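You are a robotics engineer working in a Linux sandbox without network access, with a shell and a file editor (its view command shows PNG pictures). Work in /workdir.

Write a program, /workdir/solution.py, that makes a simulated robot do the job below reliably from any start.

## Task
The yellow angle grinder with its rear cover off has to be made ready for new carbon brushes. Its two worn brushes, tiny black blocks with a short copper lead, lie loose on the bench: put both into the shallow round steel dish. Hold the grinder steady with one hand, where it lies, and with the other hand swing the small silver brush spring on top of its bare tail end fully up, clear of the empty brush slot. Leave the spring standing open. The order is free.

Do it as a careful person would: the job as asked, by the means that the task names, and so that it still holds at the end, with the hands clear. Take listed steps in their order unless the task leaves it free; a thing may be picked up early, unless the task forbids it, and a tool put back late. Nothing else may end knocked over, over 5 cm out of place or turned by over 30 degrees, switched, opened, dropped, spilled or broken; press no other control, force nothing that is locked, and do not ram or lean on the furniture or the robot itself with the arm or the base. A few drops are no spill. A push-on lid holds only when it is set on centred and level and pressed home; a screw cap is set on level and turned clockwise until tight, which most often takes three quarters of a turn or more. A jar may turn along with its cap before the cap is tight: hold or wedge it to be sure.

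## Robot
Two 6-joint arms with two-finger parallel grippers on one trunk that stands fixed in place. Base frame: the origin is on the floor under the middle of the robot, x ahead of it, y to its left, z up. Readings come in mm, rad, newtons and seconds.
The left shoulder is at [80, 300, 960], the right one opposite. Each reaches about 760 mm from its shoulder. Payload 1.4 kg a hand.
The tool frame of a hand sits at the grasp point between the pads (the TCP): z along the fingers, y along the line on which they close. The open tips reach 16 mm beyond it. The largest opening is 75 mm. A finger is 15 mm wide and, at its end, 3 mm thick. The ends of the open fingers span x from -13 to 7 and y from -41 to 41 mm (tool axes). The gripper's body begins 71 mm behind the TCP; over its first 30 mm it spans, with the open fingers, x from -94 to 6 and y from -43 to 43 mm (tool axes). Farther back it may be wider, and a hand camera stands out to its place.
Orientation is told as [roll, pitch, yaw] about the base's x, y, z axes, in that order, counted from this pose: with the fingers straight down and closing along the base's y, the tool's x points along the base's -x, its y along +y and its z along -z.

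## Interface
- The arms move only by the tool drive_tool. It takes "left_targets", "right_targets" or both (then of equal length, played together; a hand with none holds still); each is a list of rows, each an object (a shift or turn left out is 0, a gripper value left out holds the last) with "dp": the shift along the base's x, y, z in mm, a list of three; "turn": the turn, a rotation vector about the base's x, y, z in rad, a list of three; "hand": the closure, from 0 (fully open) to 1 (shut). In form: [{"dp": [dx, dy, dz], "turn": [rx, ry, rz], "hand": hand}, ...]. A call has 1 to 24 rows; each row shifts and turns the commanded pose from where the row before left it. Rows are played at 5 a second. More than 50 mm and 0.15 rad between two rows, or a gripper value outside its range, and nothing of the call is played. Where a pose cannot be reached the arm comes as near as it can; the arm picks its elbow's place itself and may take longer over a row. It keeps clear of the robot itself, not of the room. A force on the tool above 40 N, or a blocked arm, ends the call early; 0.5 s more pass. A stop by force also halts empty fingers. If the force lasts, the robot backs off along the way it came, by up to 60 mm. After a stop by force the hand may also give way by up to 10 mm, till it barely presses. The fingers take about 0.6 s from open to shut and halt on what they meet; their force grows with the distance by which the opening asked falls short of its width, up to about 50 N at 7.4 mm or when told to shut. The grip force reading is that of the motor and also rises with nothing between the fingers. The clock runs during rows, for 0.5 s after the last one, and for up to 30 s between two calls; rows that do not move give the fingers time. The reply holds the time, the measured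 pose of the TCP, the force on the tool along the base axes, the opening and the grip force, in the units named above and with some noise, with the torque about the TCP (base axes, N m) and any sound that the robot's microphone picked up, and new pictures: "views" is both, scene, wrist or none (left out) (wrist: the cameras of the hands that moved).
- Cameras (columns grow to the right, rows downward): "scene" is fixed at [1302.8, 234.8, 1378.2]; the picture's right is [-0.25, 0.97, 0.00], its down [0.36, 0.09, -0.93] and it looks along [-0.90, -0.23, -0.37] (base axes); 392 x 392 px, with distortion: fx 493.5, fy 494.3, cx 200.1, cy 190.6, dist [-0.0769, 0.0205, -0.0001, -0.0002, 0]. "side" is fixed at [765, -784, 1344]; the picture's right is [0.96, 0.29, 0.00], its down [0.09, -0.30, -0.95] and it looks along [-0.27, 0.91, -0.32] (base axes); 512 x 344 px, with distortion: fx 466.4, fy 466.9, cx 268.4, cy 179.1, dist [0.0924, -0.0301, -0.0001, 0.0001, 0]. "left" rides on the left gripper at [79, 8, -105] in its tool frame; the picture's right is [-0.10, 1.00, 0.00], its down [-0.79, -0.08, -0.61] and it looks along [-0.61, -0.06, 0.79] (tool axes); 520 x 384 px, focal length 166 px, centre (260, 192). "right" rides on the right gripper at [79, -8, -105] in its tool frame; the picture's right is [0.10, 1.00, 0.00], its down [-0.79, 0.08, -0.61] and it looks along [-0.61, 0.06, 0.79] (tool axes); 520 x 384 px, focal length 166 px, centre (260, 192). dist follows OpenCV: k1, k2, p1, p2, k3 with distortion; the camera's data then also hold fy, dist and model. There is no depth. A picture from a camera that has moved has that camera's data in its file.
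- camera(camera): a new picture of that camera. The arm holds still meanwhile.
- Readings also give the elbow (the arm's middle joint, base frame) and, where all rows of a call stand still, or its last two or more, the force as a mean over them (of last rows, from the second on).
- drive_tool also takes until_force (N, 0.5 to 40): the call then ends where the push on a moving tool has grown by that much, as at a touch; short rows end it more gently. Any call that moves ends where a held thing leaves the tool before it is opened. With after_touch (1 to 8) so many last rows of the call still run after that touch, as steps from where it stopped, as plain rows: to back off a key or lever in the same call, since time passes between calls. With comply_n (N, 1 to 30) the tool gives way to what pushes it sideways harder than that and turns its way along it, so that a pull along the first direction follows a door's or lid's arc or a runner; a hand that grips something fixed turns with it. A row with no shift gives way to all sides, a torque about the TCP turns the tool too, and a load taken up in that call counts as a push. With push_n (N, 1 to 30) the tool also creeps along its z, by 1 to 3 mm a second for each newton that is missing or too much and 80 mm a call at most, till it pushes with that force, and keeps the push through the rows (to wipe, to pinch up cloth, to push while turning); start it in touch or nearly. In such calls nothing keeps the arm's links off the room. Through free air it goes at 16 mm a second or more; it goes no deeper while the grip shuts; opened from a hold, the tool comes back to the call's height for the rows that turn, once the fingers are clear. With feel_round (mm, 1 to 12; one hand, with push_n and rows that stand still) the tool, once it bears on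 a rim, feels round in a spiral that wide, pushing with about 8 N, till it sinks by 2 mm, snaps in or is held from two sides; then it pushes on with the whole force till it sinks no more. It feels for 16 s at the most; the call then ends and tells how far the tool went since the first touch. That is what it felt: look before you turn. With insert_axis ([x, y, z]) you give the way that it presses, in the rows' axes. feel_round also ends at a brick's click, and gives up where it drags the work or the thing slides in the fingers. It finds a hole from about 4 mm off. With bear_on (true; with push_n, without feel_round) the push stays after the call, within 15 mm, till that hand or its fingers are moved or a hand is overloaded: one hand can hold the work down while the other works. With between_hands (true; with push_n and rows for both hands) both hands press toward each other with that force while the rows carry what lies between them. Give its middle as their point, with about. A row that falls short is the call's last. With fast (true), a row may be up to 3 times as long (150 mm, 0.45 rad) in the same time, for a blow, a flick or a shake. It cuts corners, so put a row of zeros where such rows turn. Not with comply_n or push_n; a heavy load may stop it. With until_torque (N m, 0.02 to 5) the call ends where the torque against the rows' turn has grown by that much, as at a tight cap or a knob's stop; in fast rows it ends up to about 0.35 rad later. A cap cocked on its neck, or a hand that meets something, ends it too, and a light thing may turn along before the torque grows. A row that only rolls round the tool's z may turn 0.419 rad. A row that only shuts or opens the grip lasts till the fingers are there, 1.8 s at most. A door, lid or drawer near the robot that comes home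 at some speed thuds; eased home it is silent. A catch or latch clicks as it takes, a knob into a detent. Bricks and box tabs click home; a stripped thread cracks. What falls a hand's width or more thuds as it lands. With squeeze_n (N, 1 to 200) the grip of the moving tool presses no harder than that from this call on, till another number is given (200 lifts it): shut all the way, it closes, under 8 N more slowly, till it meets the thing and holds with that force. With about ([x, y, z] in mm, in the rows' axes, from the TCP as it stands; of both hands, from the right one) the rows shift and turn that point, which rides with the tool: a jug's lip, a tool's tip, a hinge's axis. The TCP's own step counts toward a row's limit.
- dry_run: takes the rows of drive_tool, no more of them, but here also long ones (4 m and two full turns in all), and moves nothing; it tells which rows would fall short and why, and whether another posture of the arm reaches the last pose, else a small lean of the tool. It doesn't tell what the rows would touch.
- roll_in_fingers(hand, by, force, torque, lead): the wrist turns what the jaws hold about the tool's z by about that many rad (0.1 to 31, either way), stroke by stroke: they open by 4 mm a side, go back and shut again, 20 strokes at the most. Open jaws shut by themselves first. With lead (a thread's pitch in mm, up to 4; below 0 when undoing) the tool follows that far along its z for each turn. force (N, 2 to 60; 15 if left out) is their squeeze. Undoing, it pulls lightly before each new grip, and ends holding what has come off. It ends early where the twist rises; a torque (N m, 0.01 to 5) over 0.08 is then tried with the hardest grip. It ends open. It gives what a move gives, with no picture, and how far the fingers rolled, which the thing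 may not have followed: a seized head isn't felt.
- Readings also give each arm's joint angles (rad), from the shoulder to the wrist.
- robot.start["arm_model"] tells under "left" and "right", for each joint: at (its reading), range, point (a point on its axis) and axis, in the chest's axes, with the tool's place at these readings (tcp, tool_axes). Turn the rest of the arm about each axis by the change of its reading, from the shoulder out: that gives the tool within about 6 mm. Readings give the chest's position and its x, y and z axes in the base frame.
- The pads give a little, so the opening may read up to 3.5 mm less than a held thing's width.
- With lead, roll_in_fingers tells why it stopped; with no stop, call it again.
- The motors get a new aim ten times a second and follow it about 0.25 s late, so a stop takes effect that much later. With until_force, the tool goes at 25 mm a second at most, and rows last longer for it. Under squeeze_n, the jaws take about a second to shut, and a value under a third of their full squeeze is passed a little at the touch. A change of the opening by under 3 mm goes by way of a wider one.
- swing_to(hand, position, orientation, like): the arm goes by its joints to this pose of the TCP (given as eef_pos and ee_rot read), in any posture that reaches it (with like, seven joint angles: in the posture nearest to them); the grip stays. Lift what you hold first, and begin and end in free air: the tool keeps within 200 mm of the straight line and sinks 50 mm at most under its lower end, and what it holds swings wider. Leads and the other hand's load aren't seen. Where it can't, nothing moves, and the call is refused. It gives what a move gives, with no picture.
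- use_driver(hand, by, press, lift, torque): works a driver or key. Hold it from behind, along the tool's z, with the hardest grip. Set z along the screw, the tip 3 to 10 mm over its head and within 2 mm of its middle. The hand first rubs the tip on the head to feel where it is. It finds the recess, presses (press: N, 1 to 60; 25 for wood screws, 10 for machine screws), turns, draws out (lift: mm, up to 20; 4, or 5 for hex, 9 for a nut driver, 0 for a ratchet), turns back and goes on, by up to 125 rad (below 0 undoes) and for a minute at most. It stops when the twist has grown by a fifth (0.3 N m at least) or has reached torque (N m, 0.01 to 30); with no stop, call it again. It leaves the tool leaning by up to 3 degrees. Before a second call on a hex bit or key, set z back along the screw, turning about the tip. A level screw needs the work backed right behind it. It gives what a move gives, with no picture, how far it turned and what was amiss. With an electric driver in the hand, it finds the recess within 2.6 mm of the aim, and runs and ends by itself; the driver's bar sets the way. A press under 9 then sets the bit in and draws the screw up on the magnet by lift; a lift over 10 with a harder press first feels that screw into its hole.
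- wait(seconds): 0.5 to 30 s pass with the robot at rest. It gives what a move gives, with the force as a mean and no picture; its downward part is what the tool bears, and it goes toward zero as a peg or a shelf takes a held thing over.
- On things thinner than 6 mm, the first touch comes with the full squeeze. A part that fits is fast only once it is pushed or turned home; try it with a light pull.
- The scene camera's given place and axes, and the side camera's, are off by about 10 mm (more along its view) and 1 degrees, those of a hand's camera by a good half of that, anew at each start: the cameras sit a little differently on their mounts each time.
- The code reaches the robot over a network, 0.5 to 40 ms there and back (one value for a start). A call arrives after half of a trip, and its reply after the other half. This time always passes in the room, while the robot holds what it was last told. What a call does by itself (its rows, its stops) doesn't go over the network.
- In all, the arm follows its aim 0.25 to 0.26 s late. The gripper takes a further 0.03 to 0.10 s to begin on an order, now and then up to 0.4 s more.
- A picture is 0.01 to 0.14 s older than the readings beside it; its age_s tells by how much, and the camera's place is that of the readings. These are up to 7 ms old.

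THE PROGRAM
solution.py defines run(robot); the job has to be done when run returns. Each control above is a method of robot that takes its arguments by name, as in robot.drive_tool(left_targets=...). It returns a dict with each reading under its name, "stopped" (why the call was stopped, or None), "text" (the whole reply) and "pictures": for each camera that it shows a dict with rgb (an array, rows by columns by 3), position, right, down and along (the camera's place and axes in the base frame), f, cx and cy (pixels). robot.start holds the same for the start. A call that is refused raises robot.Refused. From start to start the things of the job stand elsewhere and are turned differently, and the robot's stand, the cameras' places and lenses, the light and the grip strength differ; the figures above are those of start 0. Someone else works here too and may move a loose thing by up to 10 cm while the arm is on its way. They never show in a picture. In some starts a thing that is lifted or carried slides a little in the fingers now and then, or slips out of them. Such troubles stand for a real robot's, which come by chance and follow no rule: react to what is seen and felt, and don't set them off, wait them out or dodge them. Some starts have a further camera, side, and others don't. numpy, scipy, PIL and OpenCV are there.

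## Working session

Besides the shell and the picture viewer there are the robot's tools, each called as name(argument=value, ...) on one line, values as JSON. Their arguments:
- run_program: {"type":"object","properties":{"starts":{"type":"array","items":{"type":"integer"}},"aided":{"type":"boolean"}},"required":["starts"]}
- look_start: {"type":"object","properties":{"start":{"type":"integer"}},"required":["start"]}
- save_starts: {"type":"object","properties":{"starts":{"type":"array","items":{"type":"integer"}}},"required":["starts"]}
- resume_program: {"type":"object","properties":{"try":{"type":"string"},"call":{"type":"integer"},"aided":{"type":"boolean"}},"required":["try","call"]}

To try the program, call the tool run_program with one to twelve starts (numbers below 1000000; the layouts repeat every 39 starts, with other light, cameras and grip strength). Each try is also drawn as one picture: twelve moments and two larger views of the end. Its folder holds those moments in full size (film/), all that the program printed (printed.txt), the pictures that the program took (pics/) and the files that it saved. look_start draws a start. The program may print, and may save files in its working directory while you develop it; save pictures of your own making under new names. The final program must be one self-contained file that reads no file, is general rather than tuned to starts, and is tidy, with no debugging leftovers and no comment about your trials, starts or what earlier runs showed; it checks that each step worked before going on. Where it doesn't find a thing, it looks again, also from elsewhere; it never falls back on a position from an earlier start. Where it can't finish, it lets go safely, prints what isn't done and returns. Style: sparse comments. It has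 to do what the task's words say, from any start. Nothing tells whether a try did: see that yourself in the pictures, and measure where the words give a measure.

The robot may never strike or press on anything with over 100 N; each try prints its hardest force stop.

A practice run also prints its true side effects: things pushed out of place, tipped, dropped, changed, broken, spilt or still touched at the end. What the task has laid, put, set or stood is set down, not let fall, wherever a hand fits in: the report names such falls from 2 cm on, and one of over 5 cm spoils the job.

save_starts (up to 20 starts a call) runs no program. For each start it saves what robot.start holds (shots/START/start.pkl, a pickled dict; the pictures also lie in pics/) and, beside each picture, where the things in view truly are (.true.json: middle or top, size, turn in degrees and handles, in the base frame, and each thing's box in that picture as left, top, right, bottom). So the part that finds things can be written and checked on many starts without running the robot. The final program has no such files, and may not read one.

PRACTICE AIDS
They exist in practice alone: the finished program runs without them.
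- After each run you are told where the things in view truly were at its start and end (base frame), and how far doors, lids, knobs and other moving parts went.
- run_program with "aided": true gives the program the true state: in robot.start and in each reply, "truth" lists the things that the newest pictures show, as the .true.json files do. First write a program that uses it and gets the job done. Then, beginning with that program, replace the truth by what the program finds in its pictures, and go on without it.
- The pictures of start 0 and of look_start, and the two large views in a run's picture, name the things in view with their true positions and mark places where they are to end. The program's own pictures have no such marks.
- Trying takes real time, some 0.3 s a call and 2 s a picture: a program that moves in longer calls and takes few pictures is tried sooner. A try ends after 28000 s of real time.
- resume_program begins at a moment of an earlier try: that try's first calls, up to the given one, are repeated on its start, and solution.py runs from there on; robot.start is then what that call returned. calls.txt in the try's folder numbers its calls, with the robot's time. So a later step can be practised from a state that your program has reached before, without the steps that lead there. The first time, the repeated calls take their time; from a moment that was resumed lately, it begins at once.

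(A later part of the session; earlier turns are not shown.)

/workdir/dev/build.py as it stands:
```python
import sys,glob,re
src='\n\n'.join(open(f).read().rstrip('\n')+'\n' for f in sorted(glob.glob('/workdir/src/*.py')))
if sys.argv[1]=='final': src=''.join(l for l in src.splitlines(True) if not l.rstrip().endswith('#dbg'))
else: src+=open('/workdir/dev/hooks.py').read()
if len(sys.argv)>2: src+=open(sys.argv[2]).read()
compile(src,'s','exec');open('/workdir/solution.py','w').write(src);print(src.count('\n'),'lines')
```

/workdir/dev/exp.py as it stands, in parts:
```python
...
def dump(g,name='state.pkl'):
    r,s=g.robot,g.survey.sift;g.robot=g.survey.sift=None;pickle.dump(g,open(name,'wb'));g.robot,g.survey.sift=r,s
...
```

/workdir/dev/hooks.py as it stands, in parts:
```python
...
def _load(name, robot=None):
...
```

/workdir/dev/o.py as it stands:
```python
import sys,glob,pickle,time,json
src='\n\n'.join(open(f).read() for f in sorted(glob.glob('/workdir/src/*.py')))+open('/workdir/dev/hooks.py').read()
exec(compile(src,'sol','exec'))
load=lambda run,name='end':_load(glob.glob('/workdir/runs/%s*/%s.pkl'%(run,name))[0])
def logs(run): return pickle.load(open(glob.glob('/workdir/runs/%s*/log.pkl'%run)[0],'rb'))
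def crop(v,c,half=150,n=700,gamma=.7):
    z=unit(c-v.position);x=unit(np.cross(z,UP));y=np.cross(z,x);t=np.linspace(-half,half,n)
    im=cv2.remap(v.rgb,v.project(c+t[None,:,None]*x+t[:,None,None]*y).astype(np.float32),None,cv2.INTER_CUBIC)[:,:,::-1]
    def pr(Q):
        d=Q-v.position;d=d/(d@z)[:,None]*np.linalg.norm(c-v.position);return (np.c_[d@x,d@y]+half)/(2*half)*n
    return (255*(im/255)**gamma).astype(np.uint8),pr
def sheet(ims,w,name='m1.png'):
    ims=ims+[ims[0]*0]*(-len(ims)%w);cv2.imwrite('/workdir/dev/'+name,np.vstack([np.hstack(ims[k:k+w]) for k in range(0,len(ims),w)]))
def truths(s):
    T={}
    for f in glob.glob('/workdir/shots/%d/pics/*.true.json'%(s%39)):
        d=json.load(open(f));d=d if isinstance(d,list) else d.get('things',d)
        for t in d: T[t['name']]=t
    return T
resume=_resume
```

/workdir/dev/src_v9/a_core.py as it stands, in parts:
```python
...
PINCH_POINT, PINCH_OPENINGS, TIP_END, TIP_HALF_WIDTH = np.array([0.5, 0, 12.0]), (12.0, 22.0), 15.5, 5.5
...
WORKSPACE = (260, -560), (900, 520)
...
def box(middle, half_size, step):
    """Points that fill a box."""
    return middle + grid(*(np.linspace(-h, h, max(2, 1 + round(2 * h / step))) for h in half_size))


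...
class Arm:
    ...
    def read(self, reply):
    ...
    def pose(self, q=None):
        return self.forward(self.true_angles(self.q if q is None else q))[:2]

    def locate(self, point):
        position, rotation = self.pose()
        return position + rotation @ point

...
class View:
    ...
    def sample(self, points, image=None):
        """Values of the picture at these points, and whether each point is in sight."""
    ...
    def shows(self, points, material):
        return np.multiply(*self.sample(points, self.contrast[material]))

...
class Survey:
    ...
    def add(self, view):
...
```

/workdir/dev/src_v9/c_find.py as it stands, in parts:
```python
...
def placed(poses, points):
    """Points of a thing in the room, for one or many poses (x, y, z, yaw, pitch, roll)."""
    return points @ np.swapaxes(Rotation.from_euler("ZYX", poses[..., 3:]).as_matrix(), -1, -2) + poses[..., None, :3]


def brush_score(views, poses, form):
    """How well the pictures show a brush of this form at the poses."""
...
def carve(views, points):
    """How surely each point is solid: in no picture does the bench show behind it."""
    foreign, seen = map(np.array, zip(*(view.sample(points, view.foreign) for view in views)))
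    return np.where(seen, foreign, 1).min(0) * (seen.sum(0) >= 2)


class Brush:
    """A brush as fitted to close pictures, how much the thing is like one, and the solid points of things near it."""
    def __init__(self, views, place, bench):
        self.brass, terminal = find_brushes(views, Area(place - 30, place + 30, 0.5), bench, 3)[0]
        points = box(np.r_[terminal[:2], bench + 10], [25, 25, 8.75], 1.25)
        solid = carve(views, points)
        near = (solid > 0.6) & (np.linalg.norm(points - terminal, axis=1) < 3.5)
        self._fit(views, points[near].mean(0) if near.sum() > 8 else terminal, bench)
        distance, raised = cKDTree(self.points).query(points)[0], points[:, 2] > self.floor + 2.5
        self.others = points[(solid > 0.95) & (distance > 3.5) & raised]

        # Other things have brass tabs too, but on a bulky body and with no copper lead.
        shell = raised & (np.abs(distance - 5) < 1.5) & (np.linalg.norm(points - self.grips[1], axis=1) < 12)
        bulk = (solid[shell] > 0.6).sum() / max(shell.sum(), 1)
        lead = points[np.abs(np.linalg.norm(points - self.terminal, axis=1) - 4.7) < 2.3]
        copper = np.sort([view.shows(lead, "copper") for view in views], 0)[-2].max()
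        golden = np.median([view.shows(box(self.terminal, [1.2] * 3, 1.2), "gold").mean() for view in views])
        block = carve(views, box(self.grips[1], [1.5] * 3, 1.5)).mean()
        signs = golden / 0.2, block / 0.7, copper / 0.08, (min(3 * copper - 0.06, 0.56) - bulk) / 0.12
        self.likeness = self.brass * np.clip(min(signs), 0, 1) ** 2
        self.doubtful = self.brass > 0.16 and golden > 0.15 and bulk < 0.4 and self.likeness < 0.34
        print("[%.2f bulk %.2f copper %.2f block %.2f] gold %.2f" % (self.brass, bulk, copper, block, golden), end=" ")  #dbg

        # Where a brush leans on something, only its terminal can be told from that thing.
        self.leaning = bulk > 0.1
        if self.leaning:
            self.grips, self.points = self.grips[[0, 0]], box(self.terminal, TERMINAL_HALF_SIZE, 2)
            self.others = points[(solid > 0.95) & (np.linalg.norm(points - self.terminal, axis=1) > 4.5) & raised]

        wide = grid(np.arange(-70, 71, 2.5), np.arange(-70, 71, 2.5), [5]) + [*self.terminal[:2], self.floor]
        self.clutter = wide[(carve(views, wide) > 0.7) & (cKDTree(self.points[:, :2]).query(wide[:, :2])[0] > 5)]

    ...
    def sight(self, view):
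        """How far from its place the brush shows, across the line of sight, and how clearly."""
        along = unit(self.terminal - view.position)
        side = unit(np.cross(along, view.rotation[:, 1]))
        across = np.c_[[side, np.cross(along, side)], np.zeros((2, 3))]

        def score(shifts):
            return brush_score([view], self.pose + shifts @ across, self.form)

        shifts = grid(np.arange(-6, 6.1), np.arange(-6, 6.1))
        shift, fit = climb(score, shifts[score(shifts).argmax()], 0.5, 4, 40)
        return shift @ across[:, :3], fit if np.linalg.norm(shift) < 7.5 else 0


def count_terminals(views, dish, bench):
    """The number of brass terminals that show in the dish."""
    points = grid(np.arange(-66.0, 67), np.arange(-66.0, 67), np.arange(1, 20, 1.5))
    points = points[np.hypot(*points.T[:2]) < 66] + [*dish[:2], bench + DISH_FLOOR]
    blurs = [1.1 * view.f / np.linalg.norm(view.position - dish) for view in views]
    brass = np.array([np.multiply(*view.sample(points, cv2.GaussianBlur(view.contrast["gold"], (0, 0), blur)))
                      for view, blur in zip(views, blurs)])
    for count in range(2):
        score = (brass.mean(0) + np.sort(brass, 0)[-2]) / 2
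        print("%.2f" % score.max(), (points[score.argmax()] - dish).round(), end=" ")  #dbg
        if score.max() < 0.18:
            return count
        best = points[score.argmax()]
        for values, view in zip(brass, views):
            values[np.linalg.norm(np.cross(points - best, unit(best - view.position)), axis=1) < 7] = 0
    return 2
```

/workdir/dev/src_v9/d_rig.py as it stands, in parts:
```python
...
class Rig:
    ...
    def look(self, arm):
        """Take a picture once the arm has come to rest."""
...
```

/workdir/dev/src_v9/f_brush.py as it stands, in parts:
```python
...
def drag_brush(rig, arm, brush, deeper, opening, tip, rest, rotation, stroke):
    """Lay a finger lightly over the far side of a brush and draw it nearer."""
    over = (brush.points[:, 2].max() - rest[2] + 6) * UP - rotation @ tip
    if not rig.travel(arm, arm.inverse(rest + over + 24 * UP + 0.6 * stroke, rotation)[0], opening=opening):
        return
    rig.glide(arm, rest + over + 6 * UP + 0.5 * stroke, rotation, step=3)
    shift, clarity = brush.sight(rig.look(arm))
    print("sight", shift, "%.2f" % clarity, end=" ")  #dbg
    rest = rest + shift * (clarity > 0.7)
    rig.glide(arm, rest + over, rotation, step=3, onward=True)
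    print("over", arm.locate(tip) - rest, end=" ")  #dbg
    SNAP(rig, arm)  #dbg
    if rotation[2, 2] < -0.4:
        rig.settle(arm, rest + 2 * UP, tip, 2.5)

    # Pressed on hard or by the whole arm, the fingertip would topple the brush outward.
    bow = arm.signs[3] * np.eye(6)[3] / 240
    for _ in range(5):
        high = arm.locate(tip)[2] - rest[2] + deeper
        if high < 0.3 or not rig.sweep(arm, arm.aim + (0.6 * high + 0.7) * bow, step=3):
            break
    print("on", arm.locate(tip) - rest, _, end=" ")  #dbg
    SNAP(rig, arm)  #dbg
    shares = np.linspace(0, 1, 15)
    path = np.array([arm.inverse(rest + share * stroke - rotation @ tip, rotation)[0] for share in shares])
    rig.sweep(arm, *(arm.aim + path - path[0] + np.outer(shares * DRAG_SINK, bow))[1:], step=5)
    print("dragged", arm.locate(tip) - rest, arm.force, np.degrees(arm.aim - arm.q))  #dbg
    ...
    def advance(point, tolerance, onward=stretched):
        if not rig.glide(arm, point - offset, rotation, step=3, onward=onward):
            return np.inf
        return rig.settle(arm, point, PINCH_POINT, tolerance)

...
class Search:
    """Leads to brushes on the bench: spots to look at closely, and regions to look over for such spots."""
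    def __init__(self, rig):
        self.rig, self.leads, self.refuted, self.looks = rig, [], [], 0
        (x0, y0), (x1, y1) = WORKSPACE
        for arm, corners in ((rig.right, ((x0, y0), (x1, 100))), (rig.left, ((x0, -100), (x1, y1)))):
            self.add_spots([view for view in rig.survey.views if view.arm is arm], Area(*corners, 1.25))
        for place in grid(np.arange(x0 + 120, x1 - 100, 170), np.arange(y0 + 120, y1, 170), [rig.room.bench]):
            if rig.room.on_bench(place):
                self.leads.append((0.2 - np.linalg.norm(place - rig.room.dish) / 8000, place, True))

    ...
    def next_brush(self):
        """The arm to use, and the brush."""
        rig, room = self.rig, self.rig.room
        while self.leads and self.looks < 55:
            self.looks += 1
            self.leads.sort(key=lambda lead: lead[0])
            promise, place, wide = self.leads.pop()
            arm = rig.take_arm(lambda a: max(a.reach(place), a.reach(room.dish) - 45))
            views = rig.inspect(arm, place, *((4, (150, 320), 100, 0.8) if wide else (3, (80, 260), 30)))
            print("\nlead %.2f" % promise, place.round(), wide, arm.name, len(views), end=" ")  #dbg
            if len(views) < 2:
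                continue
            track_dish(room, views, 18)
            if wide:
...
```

```bash
cd /workdir; python dev/build.py dev; cat > dev/u9.py <<'E'
exec(open('/workdir/dev/o.py').read())
import io,contextlib,re,multiprocessing as mp
cv2.setNumThreads(1)
def feats(views,place,bench,**kw):
    o=io.StringIO()
    with contextlib.redirect_stdout(o): b=Brush(views,place,bench)
    f=[float(x) for x in re.findall(r'-?\d\.\d\d',o.getvalue())]
    pts=box(b.terminal,[1.2]*3,1.2);bp=box(placed(b.pose,np.array([b.form[0]]))[0],[1.5]*3,1.5)
    near=box(b.terminal,[12,12,6],1.5);near=near[carve(views,near)>.7]
    def lr(v,p): c=np.log(v.sample(p)[0]+10.);return c-np.log(np.median(v.rgb.reshape(-1,3),0)+10.)
    return dict(kw,new=b.likeness,doubt=b.doubtful,f=f,gold=[float(v.shows(pts,'gold').mean()) for v in views],goldmax=[float(v.shows(box(b.terminal,[2]*3,1),'gold').max()) for v in views],
      cop=[float(v.shows(pts,'copper').mean()) for v in views],blk=np.array([lr(v,bp).mean(0) for v in views]),h=b.terminal[2]-bench,
      fit=float(brush_score(views,b.pose[None],b.form)[0]),ims=[crop(v,b.terminal,20,80)[0] for v in views])
def one(f):
    if f.endswith('end.pkl'):
        rig,keep,_=_load(f)
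        return [feats(k[0],k[3],rig.room.bench,name='run',run=f[14:26],n=n,old=k[2]) for n,k in enumerate(keep) if len(k)==4]
    name,place,bench,views=_load(f)
    sets=[views] if len(views)<6 else [[views[i] for i in s] for s in((0,1,2),(3,4,5),(0,1,2,3,4),(1,2,5),(2,4,5))]
    return [feats(s,place,bench,name=name,run=f[14:26],n=0) for s in sets]
if __name__=='__main__':
    fs=sorted(glob.glob('/workdir/runs/*/neg*.pkl'))+sorted(glob.glob('/workdir/runs/*/end.pkl'))
    R=sum(mp.Pool(2,maxtasksperchild=1).map(one,fs,1),[])
    pickle.dump(R,open('/workdir/dev/u9.pkl','wb'));print(len(R))
E
cat > dev/u10.py <<'E'
exec(open('/workdir/dev/o.py').read())
R=pickle.load(open('/workdir/dev/u9.pkl','rb'));np.set_printoptions(precision=2)
for r in R:
    if r['name']=='run':
        b,bulk,c,bl,g=r['f'][:5]
        r['name']='brush' if max(r['old'],r['new'])>.22 or (c>.12 and bulk<.5 and max(r['goldmax'])>.5) else 'other'
F=dict(brass=lambda r:r['f'][0],bulk=lambda r:r['f'][1],copper=lambda r:r['f'][2],block=lambda r:r['f'][3],goldmed=lambda r:np.median(r['gold']),goldbest=lambda r:max(r['gold']),gmax=lambda r:max(r['goldmax']),
 gmc=lambda r:max(np.array(r['gold'])-r['cop']),cop=lambda r:np.median(r['cop']),blue=lambda r:np.median(r['blk'][:,2]-r['blk'][:,0]),B=lambda r:np.median(r['blk'][:,2]),fit=lambda r:r['fit'],new=lambda r:r['new'])
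for name in('brush','lead'):
    S=[r for r in R if r['name']==name and (name!='lead' or r['f'][1]<.3)];print(name,len(S))
    for k,g in F.items(): print('  ',k,np.percentile([g(r) for r in S],[0,1,5,50,95,99,100]))
ims=[]
for r in R:
    if r['name'] not in('brush','other','lead'): print(r['name'],r['f'],'%.2f %.2f'%(max(r['gold']),r['new']))
seen=set()
for r in R:
    if r['name'] in('lead','screw','box','hook') and len(r['ims'])==3:
        key=(r['name'],r['run'])
        if key in seen and (r['name']!='lead' or np.random.rand()<.8): continue
        seen.add(key);ims.append(np.hstack(r['ims']))
sheet(ims,5)
E
export OMP_NUM_THREADS=1 OPENBLAS_NUM_THREADS=1; python dev/u9.py; python dev/u10.py
```

```text
1778 lines
332
brush 200
   brass [0.24 0.25 0.27 0.48 0.67 0.72 0.72]
   bulk [0.   0.   0.   0.01 0.06 0.26 0.45]
   copper [0.08 0.09 0.11 0.21 0.31 0.35 0.69]
   block [0.04 0.61 0.89 0.99 1.   1.   1.  ]
   goldmed [-0.04 -0.    0.26  0.41  0.5   0.53  0.54]
   goldbest [0.15 0.28 0.35 0.47 0.54 0.56 0.57]
   gmax [0.52 0.57 0.59 0.6  0.6  0.6  0.6 ]
   gmc [0.04 0.28 0.33 0.46 0.54 0.56 0.56]
   cop [0.   0.   0.   0.   0.03 0.05 0.12]
   blue [-0.15  0.07  0.11  0.19  0.23  0.24  0.24]
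   B [-0.87 -0.82 -0.68 -0.31  0.03  0.24  0.33]
   fit [0.65 0.81 1.1  1.62 2.   2.13 2.27]
   new [0.   0.   0.25 0.47 0.67 0.72 0.72]
lead 30
   brass [0.08 0.08 0.09 0.13 0.17 0.18 0.18]
   bulk [0.   0.   0.01 0.07 0.18 0.2  0.2 ]
   copper [0.02 0.02 0.03 0.04 0.07 0.07 0.07]
   block [0.31 0.43 0.73 0.93 1.   1.   1.  ]
   goldmed [-0.05 -0.04 -0.    0.01  0.03  0.03  0.03]
   goldbest [-0.    0.    0.    0.02  0.05  0.06  0.06]
   gmax [0.03 0.03 0.03 0.05 0.07 0.08 0.08]
   gmc [-0.01 -0.01 -0.    0.01  0.04  0.04  0.04]
   cop [0.   0.   0.   0.01 0.03 0.03 0.03]
   blue [0.07 0.21 0.59 0.81 0.88 0.88 0.88]
   B [0.07 0.08 0.18 0.56 0.66 0.67 0.67]
   fit [-0.32 -0.22  0.03  0.26  0.34  0.35  0.35]
   new [0. 0. 0. 0. 0. 0. 0.]
tab [0.36, 0.74, 0.06, 0.94, 0.51] 0.54 0.00
hook [0.42, 0.62, 0.11, 1.0, 0.22] 0.35 0.00
box [0.23, 0.85, 0.13, 1.0, 0.01] 0.03 0.00
screw [0.33, 0.17, 0.04, 0.61, -0.03] -0.02 0.00
tab [0.53, 0.83, 0.07, 0.98, 0.53] 0.57 0.00
hook [0.24, 0.92, 0.13, 1.0, 0.56] 0.59 0.00
box [0.17, 0.83, 0.14, 1.0, -0.1] -0.10 0.00
screw [0.28, 0.09, 0.03, 0.44, -0.02] 0.01 0.00
tab [0.31, 0.62, 0.06, 0.96, 0.5] 0.51 0.00
hook [0.28, 0.98, 0.13, 1.0, 0.56] 0.60 0.00
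box [0.16, 1.0, 0.15, 1.0, 0.01] 0.02 0.00
screw [0.35, 0.16, 0.03, 0.62, -0.03] -0.01 0.00
tab [0.36, 0.47, 0.06, 0.97, 0.52] 0.54 0.00
hook [0.19, 0.95, 0.06, 0.98, 0.51] 0.58 0.00
box [0.31, 0.39, 0.12, 0.96, 0.1] 0.11 0.00
screw [0.37, 0.14, 0.03, 0.58, -0.02] -0.01 0.00
tab [0.64, 0.38, 0.08, 1.0, 0.49] 0.49 0.00
hook [0.35, 1.0, 0.12, 1.0, 0.6] 0.60 0.00
box [0.11, 0.57, 0.02, 1.0, -0.1] -0.08 0.00
screw [0.22, 0.12, 0.03, 0.64, -0.04] -0.02 0.00
tab [0.5, 0.63, 0.04, 1.0, 0.08] 0.51 0.00
hook [0.3, 0.87, 0.04, 1.0, 0.4] 0.41 0.00
box [0.17, 0.89, 0.13, 1.0, -0.1] -0.09 0.00
screw [0.28, 0.1, 0.03, 0.67, -0.0] 0.00 0.00
```

View /workdir/dev/m1.png

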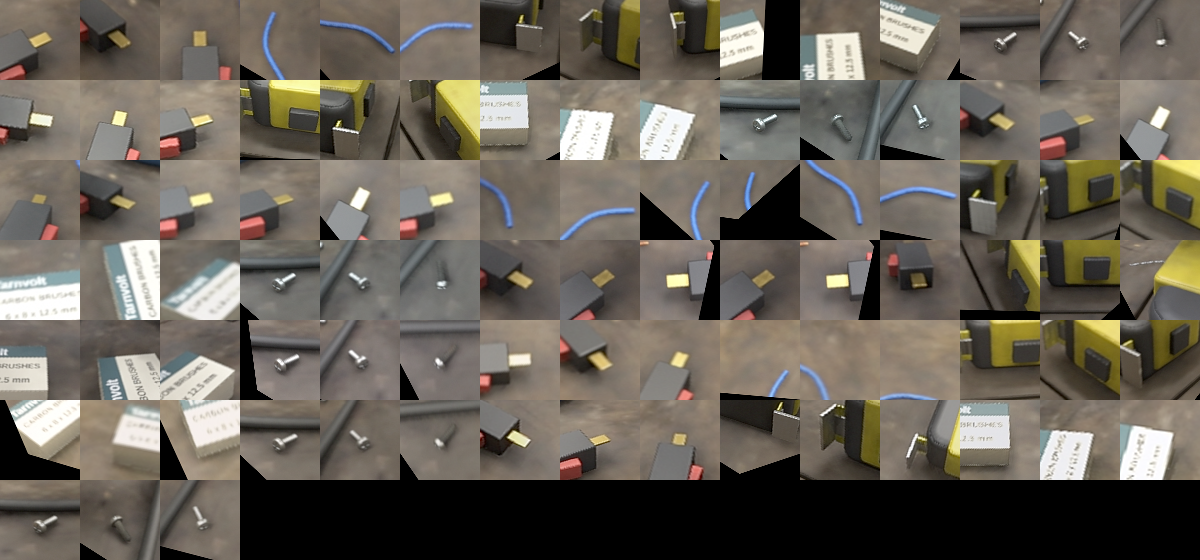

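```bash
cd /workdir; sed -i 's/    name,place,bench,views=_load(f)/    name,place,bench,views=_load(f)\n    if f.endswith("neg0.pkl"): place=place+[-16,-20,0]/' dev/u9.py; export OMP_NUM_THREADS=1 OPENBLAS_NUM_THREADS=1; python dev/u9.py; cat > dev/u11.py <<'E'
exec(open('/workdir/dev/o.py').read())
R=pickle.load(open('/workdir/dev/u9.pkl','rb'));np.set_printoptions(precision=2);ims=[]
for r in R:
    if r['name']=='lead' and r['f'][2]>.08:
        print(r['run'],r['f'],'best %.2f gmax %.2f cop %.2f blue %.2f fit %.2f new %.2f'%(max(r['gold']),max(r['goldmax']),np.median(r['cop']),np.median(r['blk'][:,2]-r['blk'][:,0]),r['fit'],r['new']));ims.append(np.hstack(r['ims'][:3]))
sheet(ims[::3],5)
E
python dev/u11.py
```

```text
332
096_start334 [0.3, 0.03, 0.24, 0.94, 0.08] best 0.11 gmax 0.36 cop 0.11 blue 0.90 fit 0.87 new 0.05
096_start334 [0.33, 0.04, 0.26, 0.88, 0.08] best 0.11 gmax 0.47 cop 0.10 blue 0.85 fit 0.67 new 0.05
096_start334 [0.3, 0.05, 0.27, 0.91, 0.08] best 0.11 gmax 0.34 cop 0.11 blue 0.91 fit 0.75 new 0.04
096_start334 [0.34, 0.04, 0.26, 0.86, 0.11] best 0.11 gmax 0.45 cop 0.10 blue 0.85 fit 0.77 new 0.10
096_start334 [0.34, 0.04, 0.26, 0.87, 0.1] best 0.11 gmax 0.46 cop 0.09 blue 0.85 fit 0.73 new 0.09
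096_start364 [0.16, 0.04, 0.17, 0.96, 0.04] best 0.10 gmax 0.27 cop 0.04 blue 0.79 fit 0.63 new 0.01
096_start364 [0.23, 0.04, 0.18, 0.95, 0.09] best 0.13 gmax 0.46 cop 0.11 blue 0.78 fit 0.77 new 0.04
096_start364 [0.2, 0.04, 0.2, 0.95, 0.07] best 0.12 gmax 0.37 cop 0.10 blue 0.79 fit 0.68 new 0.03
096_start364 [0.21, 0.04, 0.19, 0.94, 0.05] best 0.11 gmax 0.43 cop 0.04 blue 0.79 fit 0.64 new 0.01
096_start364 [0.25, 0.09, 0.19, 0.93, 0.11] best 0.13 gmax 0.53 cop 0.08 blue 0.77 fit 0.69 new 0.07
096_start369 [0.33, 0.05, 0.24, 0.95, 0.14] best 0.14 gmax 0.24 cop 0.15 blue 0.84 fit 0.53 new 0.15
096_start369 [0.28, 0.05, 0.22, 0.91, 0.13] best 0.13 gmax 0.40 cop 0.13 blue 0.82 fit 0.42 new 0.12
096_start369 [0.31, 0.03, 0.27, 0.9, 0.14] best 0.14 gmax 0.38 cop 0.15 blue 0.86 fit 0.46 new 0.15
096_start369 [0.31, 0.05, 0.2, 0.94, 0.14] best 0.14 gmax 0.25 cop 0.13 blue 0.85 fit 0.52 new 0.14
096_start369 [0.31, 0.03, 0.21, 0.91, 0.14] best 0.14 gmax 0.41 cop 0.13 blue 0.84 fit 0.49 new 0.15
096_start400 [0.29, 0.02, 0.27, 0.92, 0.09] best 0.11 gmax 0.23 cop 0.10 blue 0.83 fit 0.82 new 0.06
096_start400 [0.36, 0.03, 0.22, 0.82, 0.14] best 0.16 gmax 0.29 cop 0.15 blue 0.77 fit 0.49 new 0.17
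096_start400 [0.32, 0.03, 0.26, 0.74, 0.12] best 0.13 gmax 0.29 cop 0.12 blue 0.70 fit 0.74 new 0.12
096_start400 [0.24, 0.03, 0.2, 0.84, 0.05] best 0.11 gmax 0.24 cop 0.01 blue 0.84 fit 0.25 new 0.01
096_start400 [0.25, 0.02, 0.19, 0.75, 0.14] best 0.17 gmax 0.31 cop 0.15 blue 0.75 fit 0.46 new 0.12
096_start411 [0.2, 0.22, 0.16, 0.97, 0.1] best 0.10 gmax 0.20 cop 0.09 blue 0.79 fit 0.71 new 0.05
096_start411 [0.24, 0.12, 0.16, 0.94, 0.08] best 0.11 gmax 0.37 cop 0.07 blue 0.82 fit 0.71 new 0.03
096_start411 [0.19, 0.14, 0.2, 0.96, 0.1] best 0.10 gmax 0.21 cop 0.08 blue 0.78 fit 0.71 new 0.04
096_start411 [0.25, 0.14, 0.15, 0.95, 0.1] best 0.10 gmax 0.37 cop 0.09 blue 0.78 fit 0.74 new 0.06
096_start411 [0.25, 0.1, 0.15, 0.94, 0.07] best 0.10 gmax 0.34 cop 0.07 blue 0.82 fit 0.72 new 0.03
096_start599 [0.19, 0.03, 0.2, 0.91, 0.02] best 0.04 gmax 0.58 cop 0.02 blue 0.82 fit 0.56 new 0.00
096_start599 [0.15, 0.03, 0.14, 0.59, 0.04] best 0.12 gmax 0.54 cop 0.00 blue 0.05 fit 0.14 new 0.01
096_start599 [0.18, 0.02, 0.26, 0.57, 0.04] best 0.12 gmax 0.56 cop 0.01 blue 0.11 fit 0.13 new 0.01
096_start599 [0.18, 0.01, 0.2, 0.79, 0.01] best 0.04 gmax 0.52 cop 0.04 blue 0.70 fit 0.56 new 0.00
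096_start599 [0.18, 0.03, 0.18, 0.87, 0.02] best 0.03 gmax 0.47 cop 0.00 blue 0.61 fit 0.25 new 0.00
```

View /workdir/dev/m1.png

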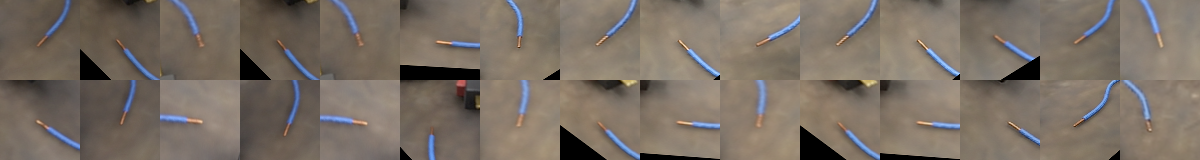

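```bash
cd /workdir; python - <<'E'
import re
p='src/c_find.py';s=open(p).read()
s=s.replace('''        golden = np.median([view.shows(box(self.terminal, [1.2] * 3, 1.2), "gold").mean() for view in views])
        block = carve(views, box(self.grips[1], [1.5] * 3, 1.5)).mean()
        signs = golden / 0.2, block / 0.7, copper / 0.08, (min(3 * copper - 0.06, 0.56) - bulk) / 0.12
        self.likeness = self.brass * np.clip(min(signs), 0, 1) ** 2
        self.doubtful = self.brass > 0.16 and golden > 0.15 and bulk < 0.4 and self.likeness < 0.34
''','''        # From some sides the terminal glints white, so its colour is judged by the best picture.
        core = box(self.terminal, [1.2] * 3, 1.2)
        golden = max(np.mean(view.shows(core, "gold") - view.shows(core, "copper")) for view in views)
        block = carve(views, box(self.grips[1], [1.5] * 3, 1.5)).mean()
        signs = golden / 0.25, block / 0.6, copper / 0.08, (min(3 * copper - 0.06, 0.56) - bulk) / 0.12
        self.likeness = self.brass * np.clip(min(signs), 0, 1) ** 2
        self.doubtful = self.brass > 0.16 and (golden > 0.15 or copper > 0.08) and bulk < 0.4 and self.likeness < 0.34
        self.vividness = min(np.mean([brush_score([view], self.pose[None], self.form) for view in views]), 1.55)
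''')
s=s.replace('''across the line of sight, and how clearly."""''','''across the line of sight, and whether it shows clearly."""''')
s=s.replace('''        return shift @ across[:, :3], fit if np.linalg.norm(shift) < 7.5 else 0
''','''        print("sight", shift @ across[:, :3], "%.2f/%.2f" % (fit, self.vividness), end=" ")  #dbg
        clear = fit > max(0.45 * self.vividness, 0.3) and np.linalg.norm(shift) < 7.5
        return clear * shift @ across[:, :3], clear
''')
s=s.replace("if score.max() < 0.18:","if score.max() < 0.16:").replace("axis=1) < 7] = 0","axis=1) < 11] = 0")
open(p,'w').write(s)
p='src/f_brush.py';s=open(p).read()
s=s.replace('''    shift, clarity = brush.sight(rig.look(arm))
    print("sight", shift, "%.2f" % clarity, end=" ")  #dbg
    rest = rest + shift * (clarity > 0.7)
''','''    rest = rest + brush.sight(rig.look(arm))[0]
''')
s=s.replace('''    shift, clarity = brush.sight(rig.look(arm))
    print("sight", shift, "%.2f" % clarity, end=" ")  #dbg
    target, held = planned + shift * (clarity > 0.7), False
    if advance(target + 28 * back, 5, False) < 8:
        if clarity < 0.7:
            shift, clarity = brush.sight(rig.look(arm))
            print(shift, "%.2f" % clarity, end=" ")  #dbg
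            target = planned + shift
        if clarity > 0.7 and advance(target + 12 * back, 4 if stretched else 1.5) < 5:
            shift, clarity = brush.sight(rig.look(arm))
            print(shift, "%.2f" % clarity, (arm.locate(PINCH_POINT) - target - 12 * back) @ rotation, end=" ")  #dbg
            if clarity > 0.7 and np.linalg.norm(planned + shift - target) < 4.5:
''','''    shift, clear = brush.sight(rig.look(arm))
    target, held = planned + shift, False
    if advance(target + 28 * back, 5, False) < 8:
        if not clear:
            shift, clear = brush.sight(rig.look(arm))
            target = planned + shift
        if clear and advance(target + 12 * back, 4 if stretched else 1.5) < 5:
            shift, clear = brush.sight(rig.look(arm))
            print((arm.locate(PINCH_POINT) - target - 12 * back) @ rotation, end=" ")  #dbg
            if clear and np.linalg.norm(planned + shift - target) < 4.5:
''')
s=s.replace('''        self.rig, self.leads, self.refuted, self.looks = rig, [], [], 0
        (x0, y0), (x1, y1) = WORKSPACE
''','''        self.rig, self.leads, self.refuted, self.looks = rig, [], [], 0

    def start_over(self):
        """Draw leads from all the pictures so far, forgetting what has been ruled out."""
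        rig, self.refuted = self.rig, []
        (x0, y0), (x1, y1) = WORKSPACE
''')
s=s.replace('''        while self.leads and self.looks < 55:
            self.looks += 1
''','''        while self.looks < 60:
            self.looks += 1
            if not self.leads:
                self.start_over()
                continue
''')
open(p,'w').write(s)
E
grep -n "clarity" src/*.py; export OMP_NUM_THREADS=1 OPENBLAS_NUM_THREADS=1; python dev/u9.py; cat > dev/u12.py <<'E'
exec(open('/workdir/dev/o.py').read())
R=pickle.load(open('/workdir/dev/u9.pkl','rb'));np.set_printoptions(precision=2)
for r in R:
    if r['name']=='run':
        b,bulk,c,bl,g=r['f'][:5]
        r['name']='brush' if r['old']>.22 or (c>.115 and bulk<.5 and max(r['goldmax'])>.5) else 'other'
for n in sorted({r['name'] for r in R}):
    v=np.sort([r['new'] for r in R if r['name']==n]);print(n,len(v),v[:8],v[-4:],np.mean([r['doubt'] for r in R if r['name']==n]).round(2))
for run in('095_start599','095_start411'):
    rig,keep,_=load(run);S=Search(rig);t=time.time();S.start_over();print(time.time()-t,[(round(l[0],2),l[1].round().tolist()) for l in sorted(S.leads,key=lambda l:-l[0])[:5]])
E
python dev/u12.py
```

```text
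src/g_spring.py:141:                angle, clarity = spring_angle(views, pose)
src/g_spring.py:142:                return angle if clarity > 0.2 else 0
332
box 6 [0. 0. 0. 0. 0. 0.] [0. 0. 0. 0.] 0.17
brush 199 [0.   0.01 0.03 0.24 0.25 0.25 0.25 0.26] [0.69 0.72 0.72 0.72] 0.17
hook 6 [0. 0. 0. 0. 0. 0.] [0. 0. 0. 0.] 0.0
lead 60 [0. 0. 0. 0. 0. 0. 0. 0.] [0.02 0.02 0.02 0.02] 0.47
other 49 [0. 0. 0. 0. 0. 0. 0. 0.] [0.   0.   0.   0.39] 0.06
screw 6 [0. 0. 0. 0. 0. 0.] [0. 0. 0. 0.] 0.0
tab 6 [0. 0. 0. 0. 0. 0.] [0. 0. 0. 0.] 0.17
8.129153728485107 [(np.float32(0.21), [700.0, -79.0, 925.0]), (np.float32(0.21), [738.0, 414.0, 923.0]), (np.float32(0.2), [746.0, 370.0, 922.0]), (np.float32(0.19), [730.0, 380.0, 934.0]), (np.float64(0.18), [550.0, 70.0, 918.0])]
9.501109600067139 [(np.float32(0.5), [746.0, 321.0, 919.0]), (np.float32(0.28), [786.0, -69.0, 921.0]), (np.float32(0.18), [739.0, 365.0, 919.0]), (np.float64(0.18), [720.0, -100.0, 916.0]), (np.float64(0.18), [550.0, 70.0, 916.0])]
```

```bash
cd /workdir; python dev/build.py dev; rm -rf runs/096*/pics runs/07[5-7]*/pics
```

```text
1786 lines
```

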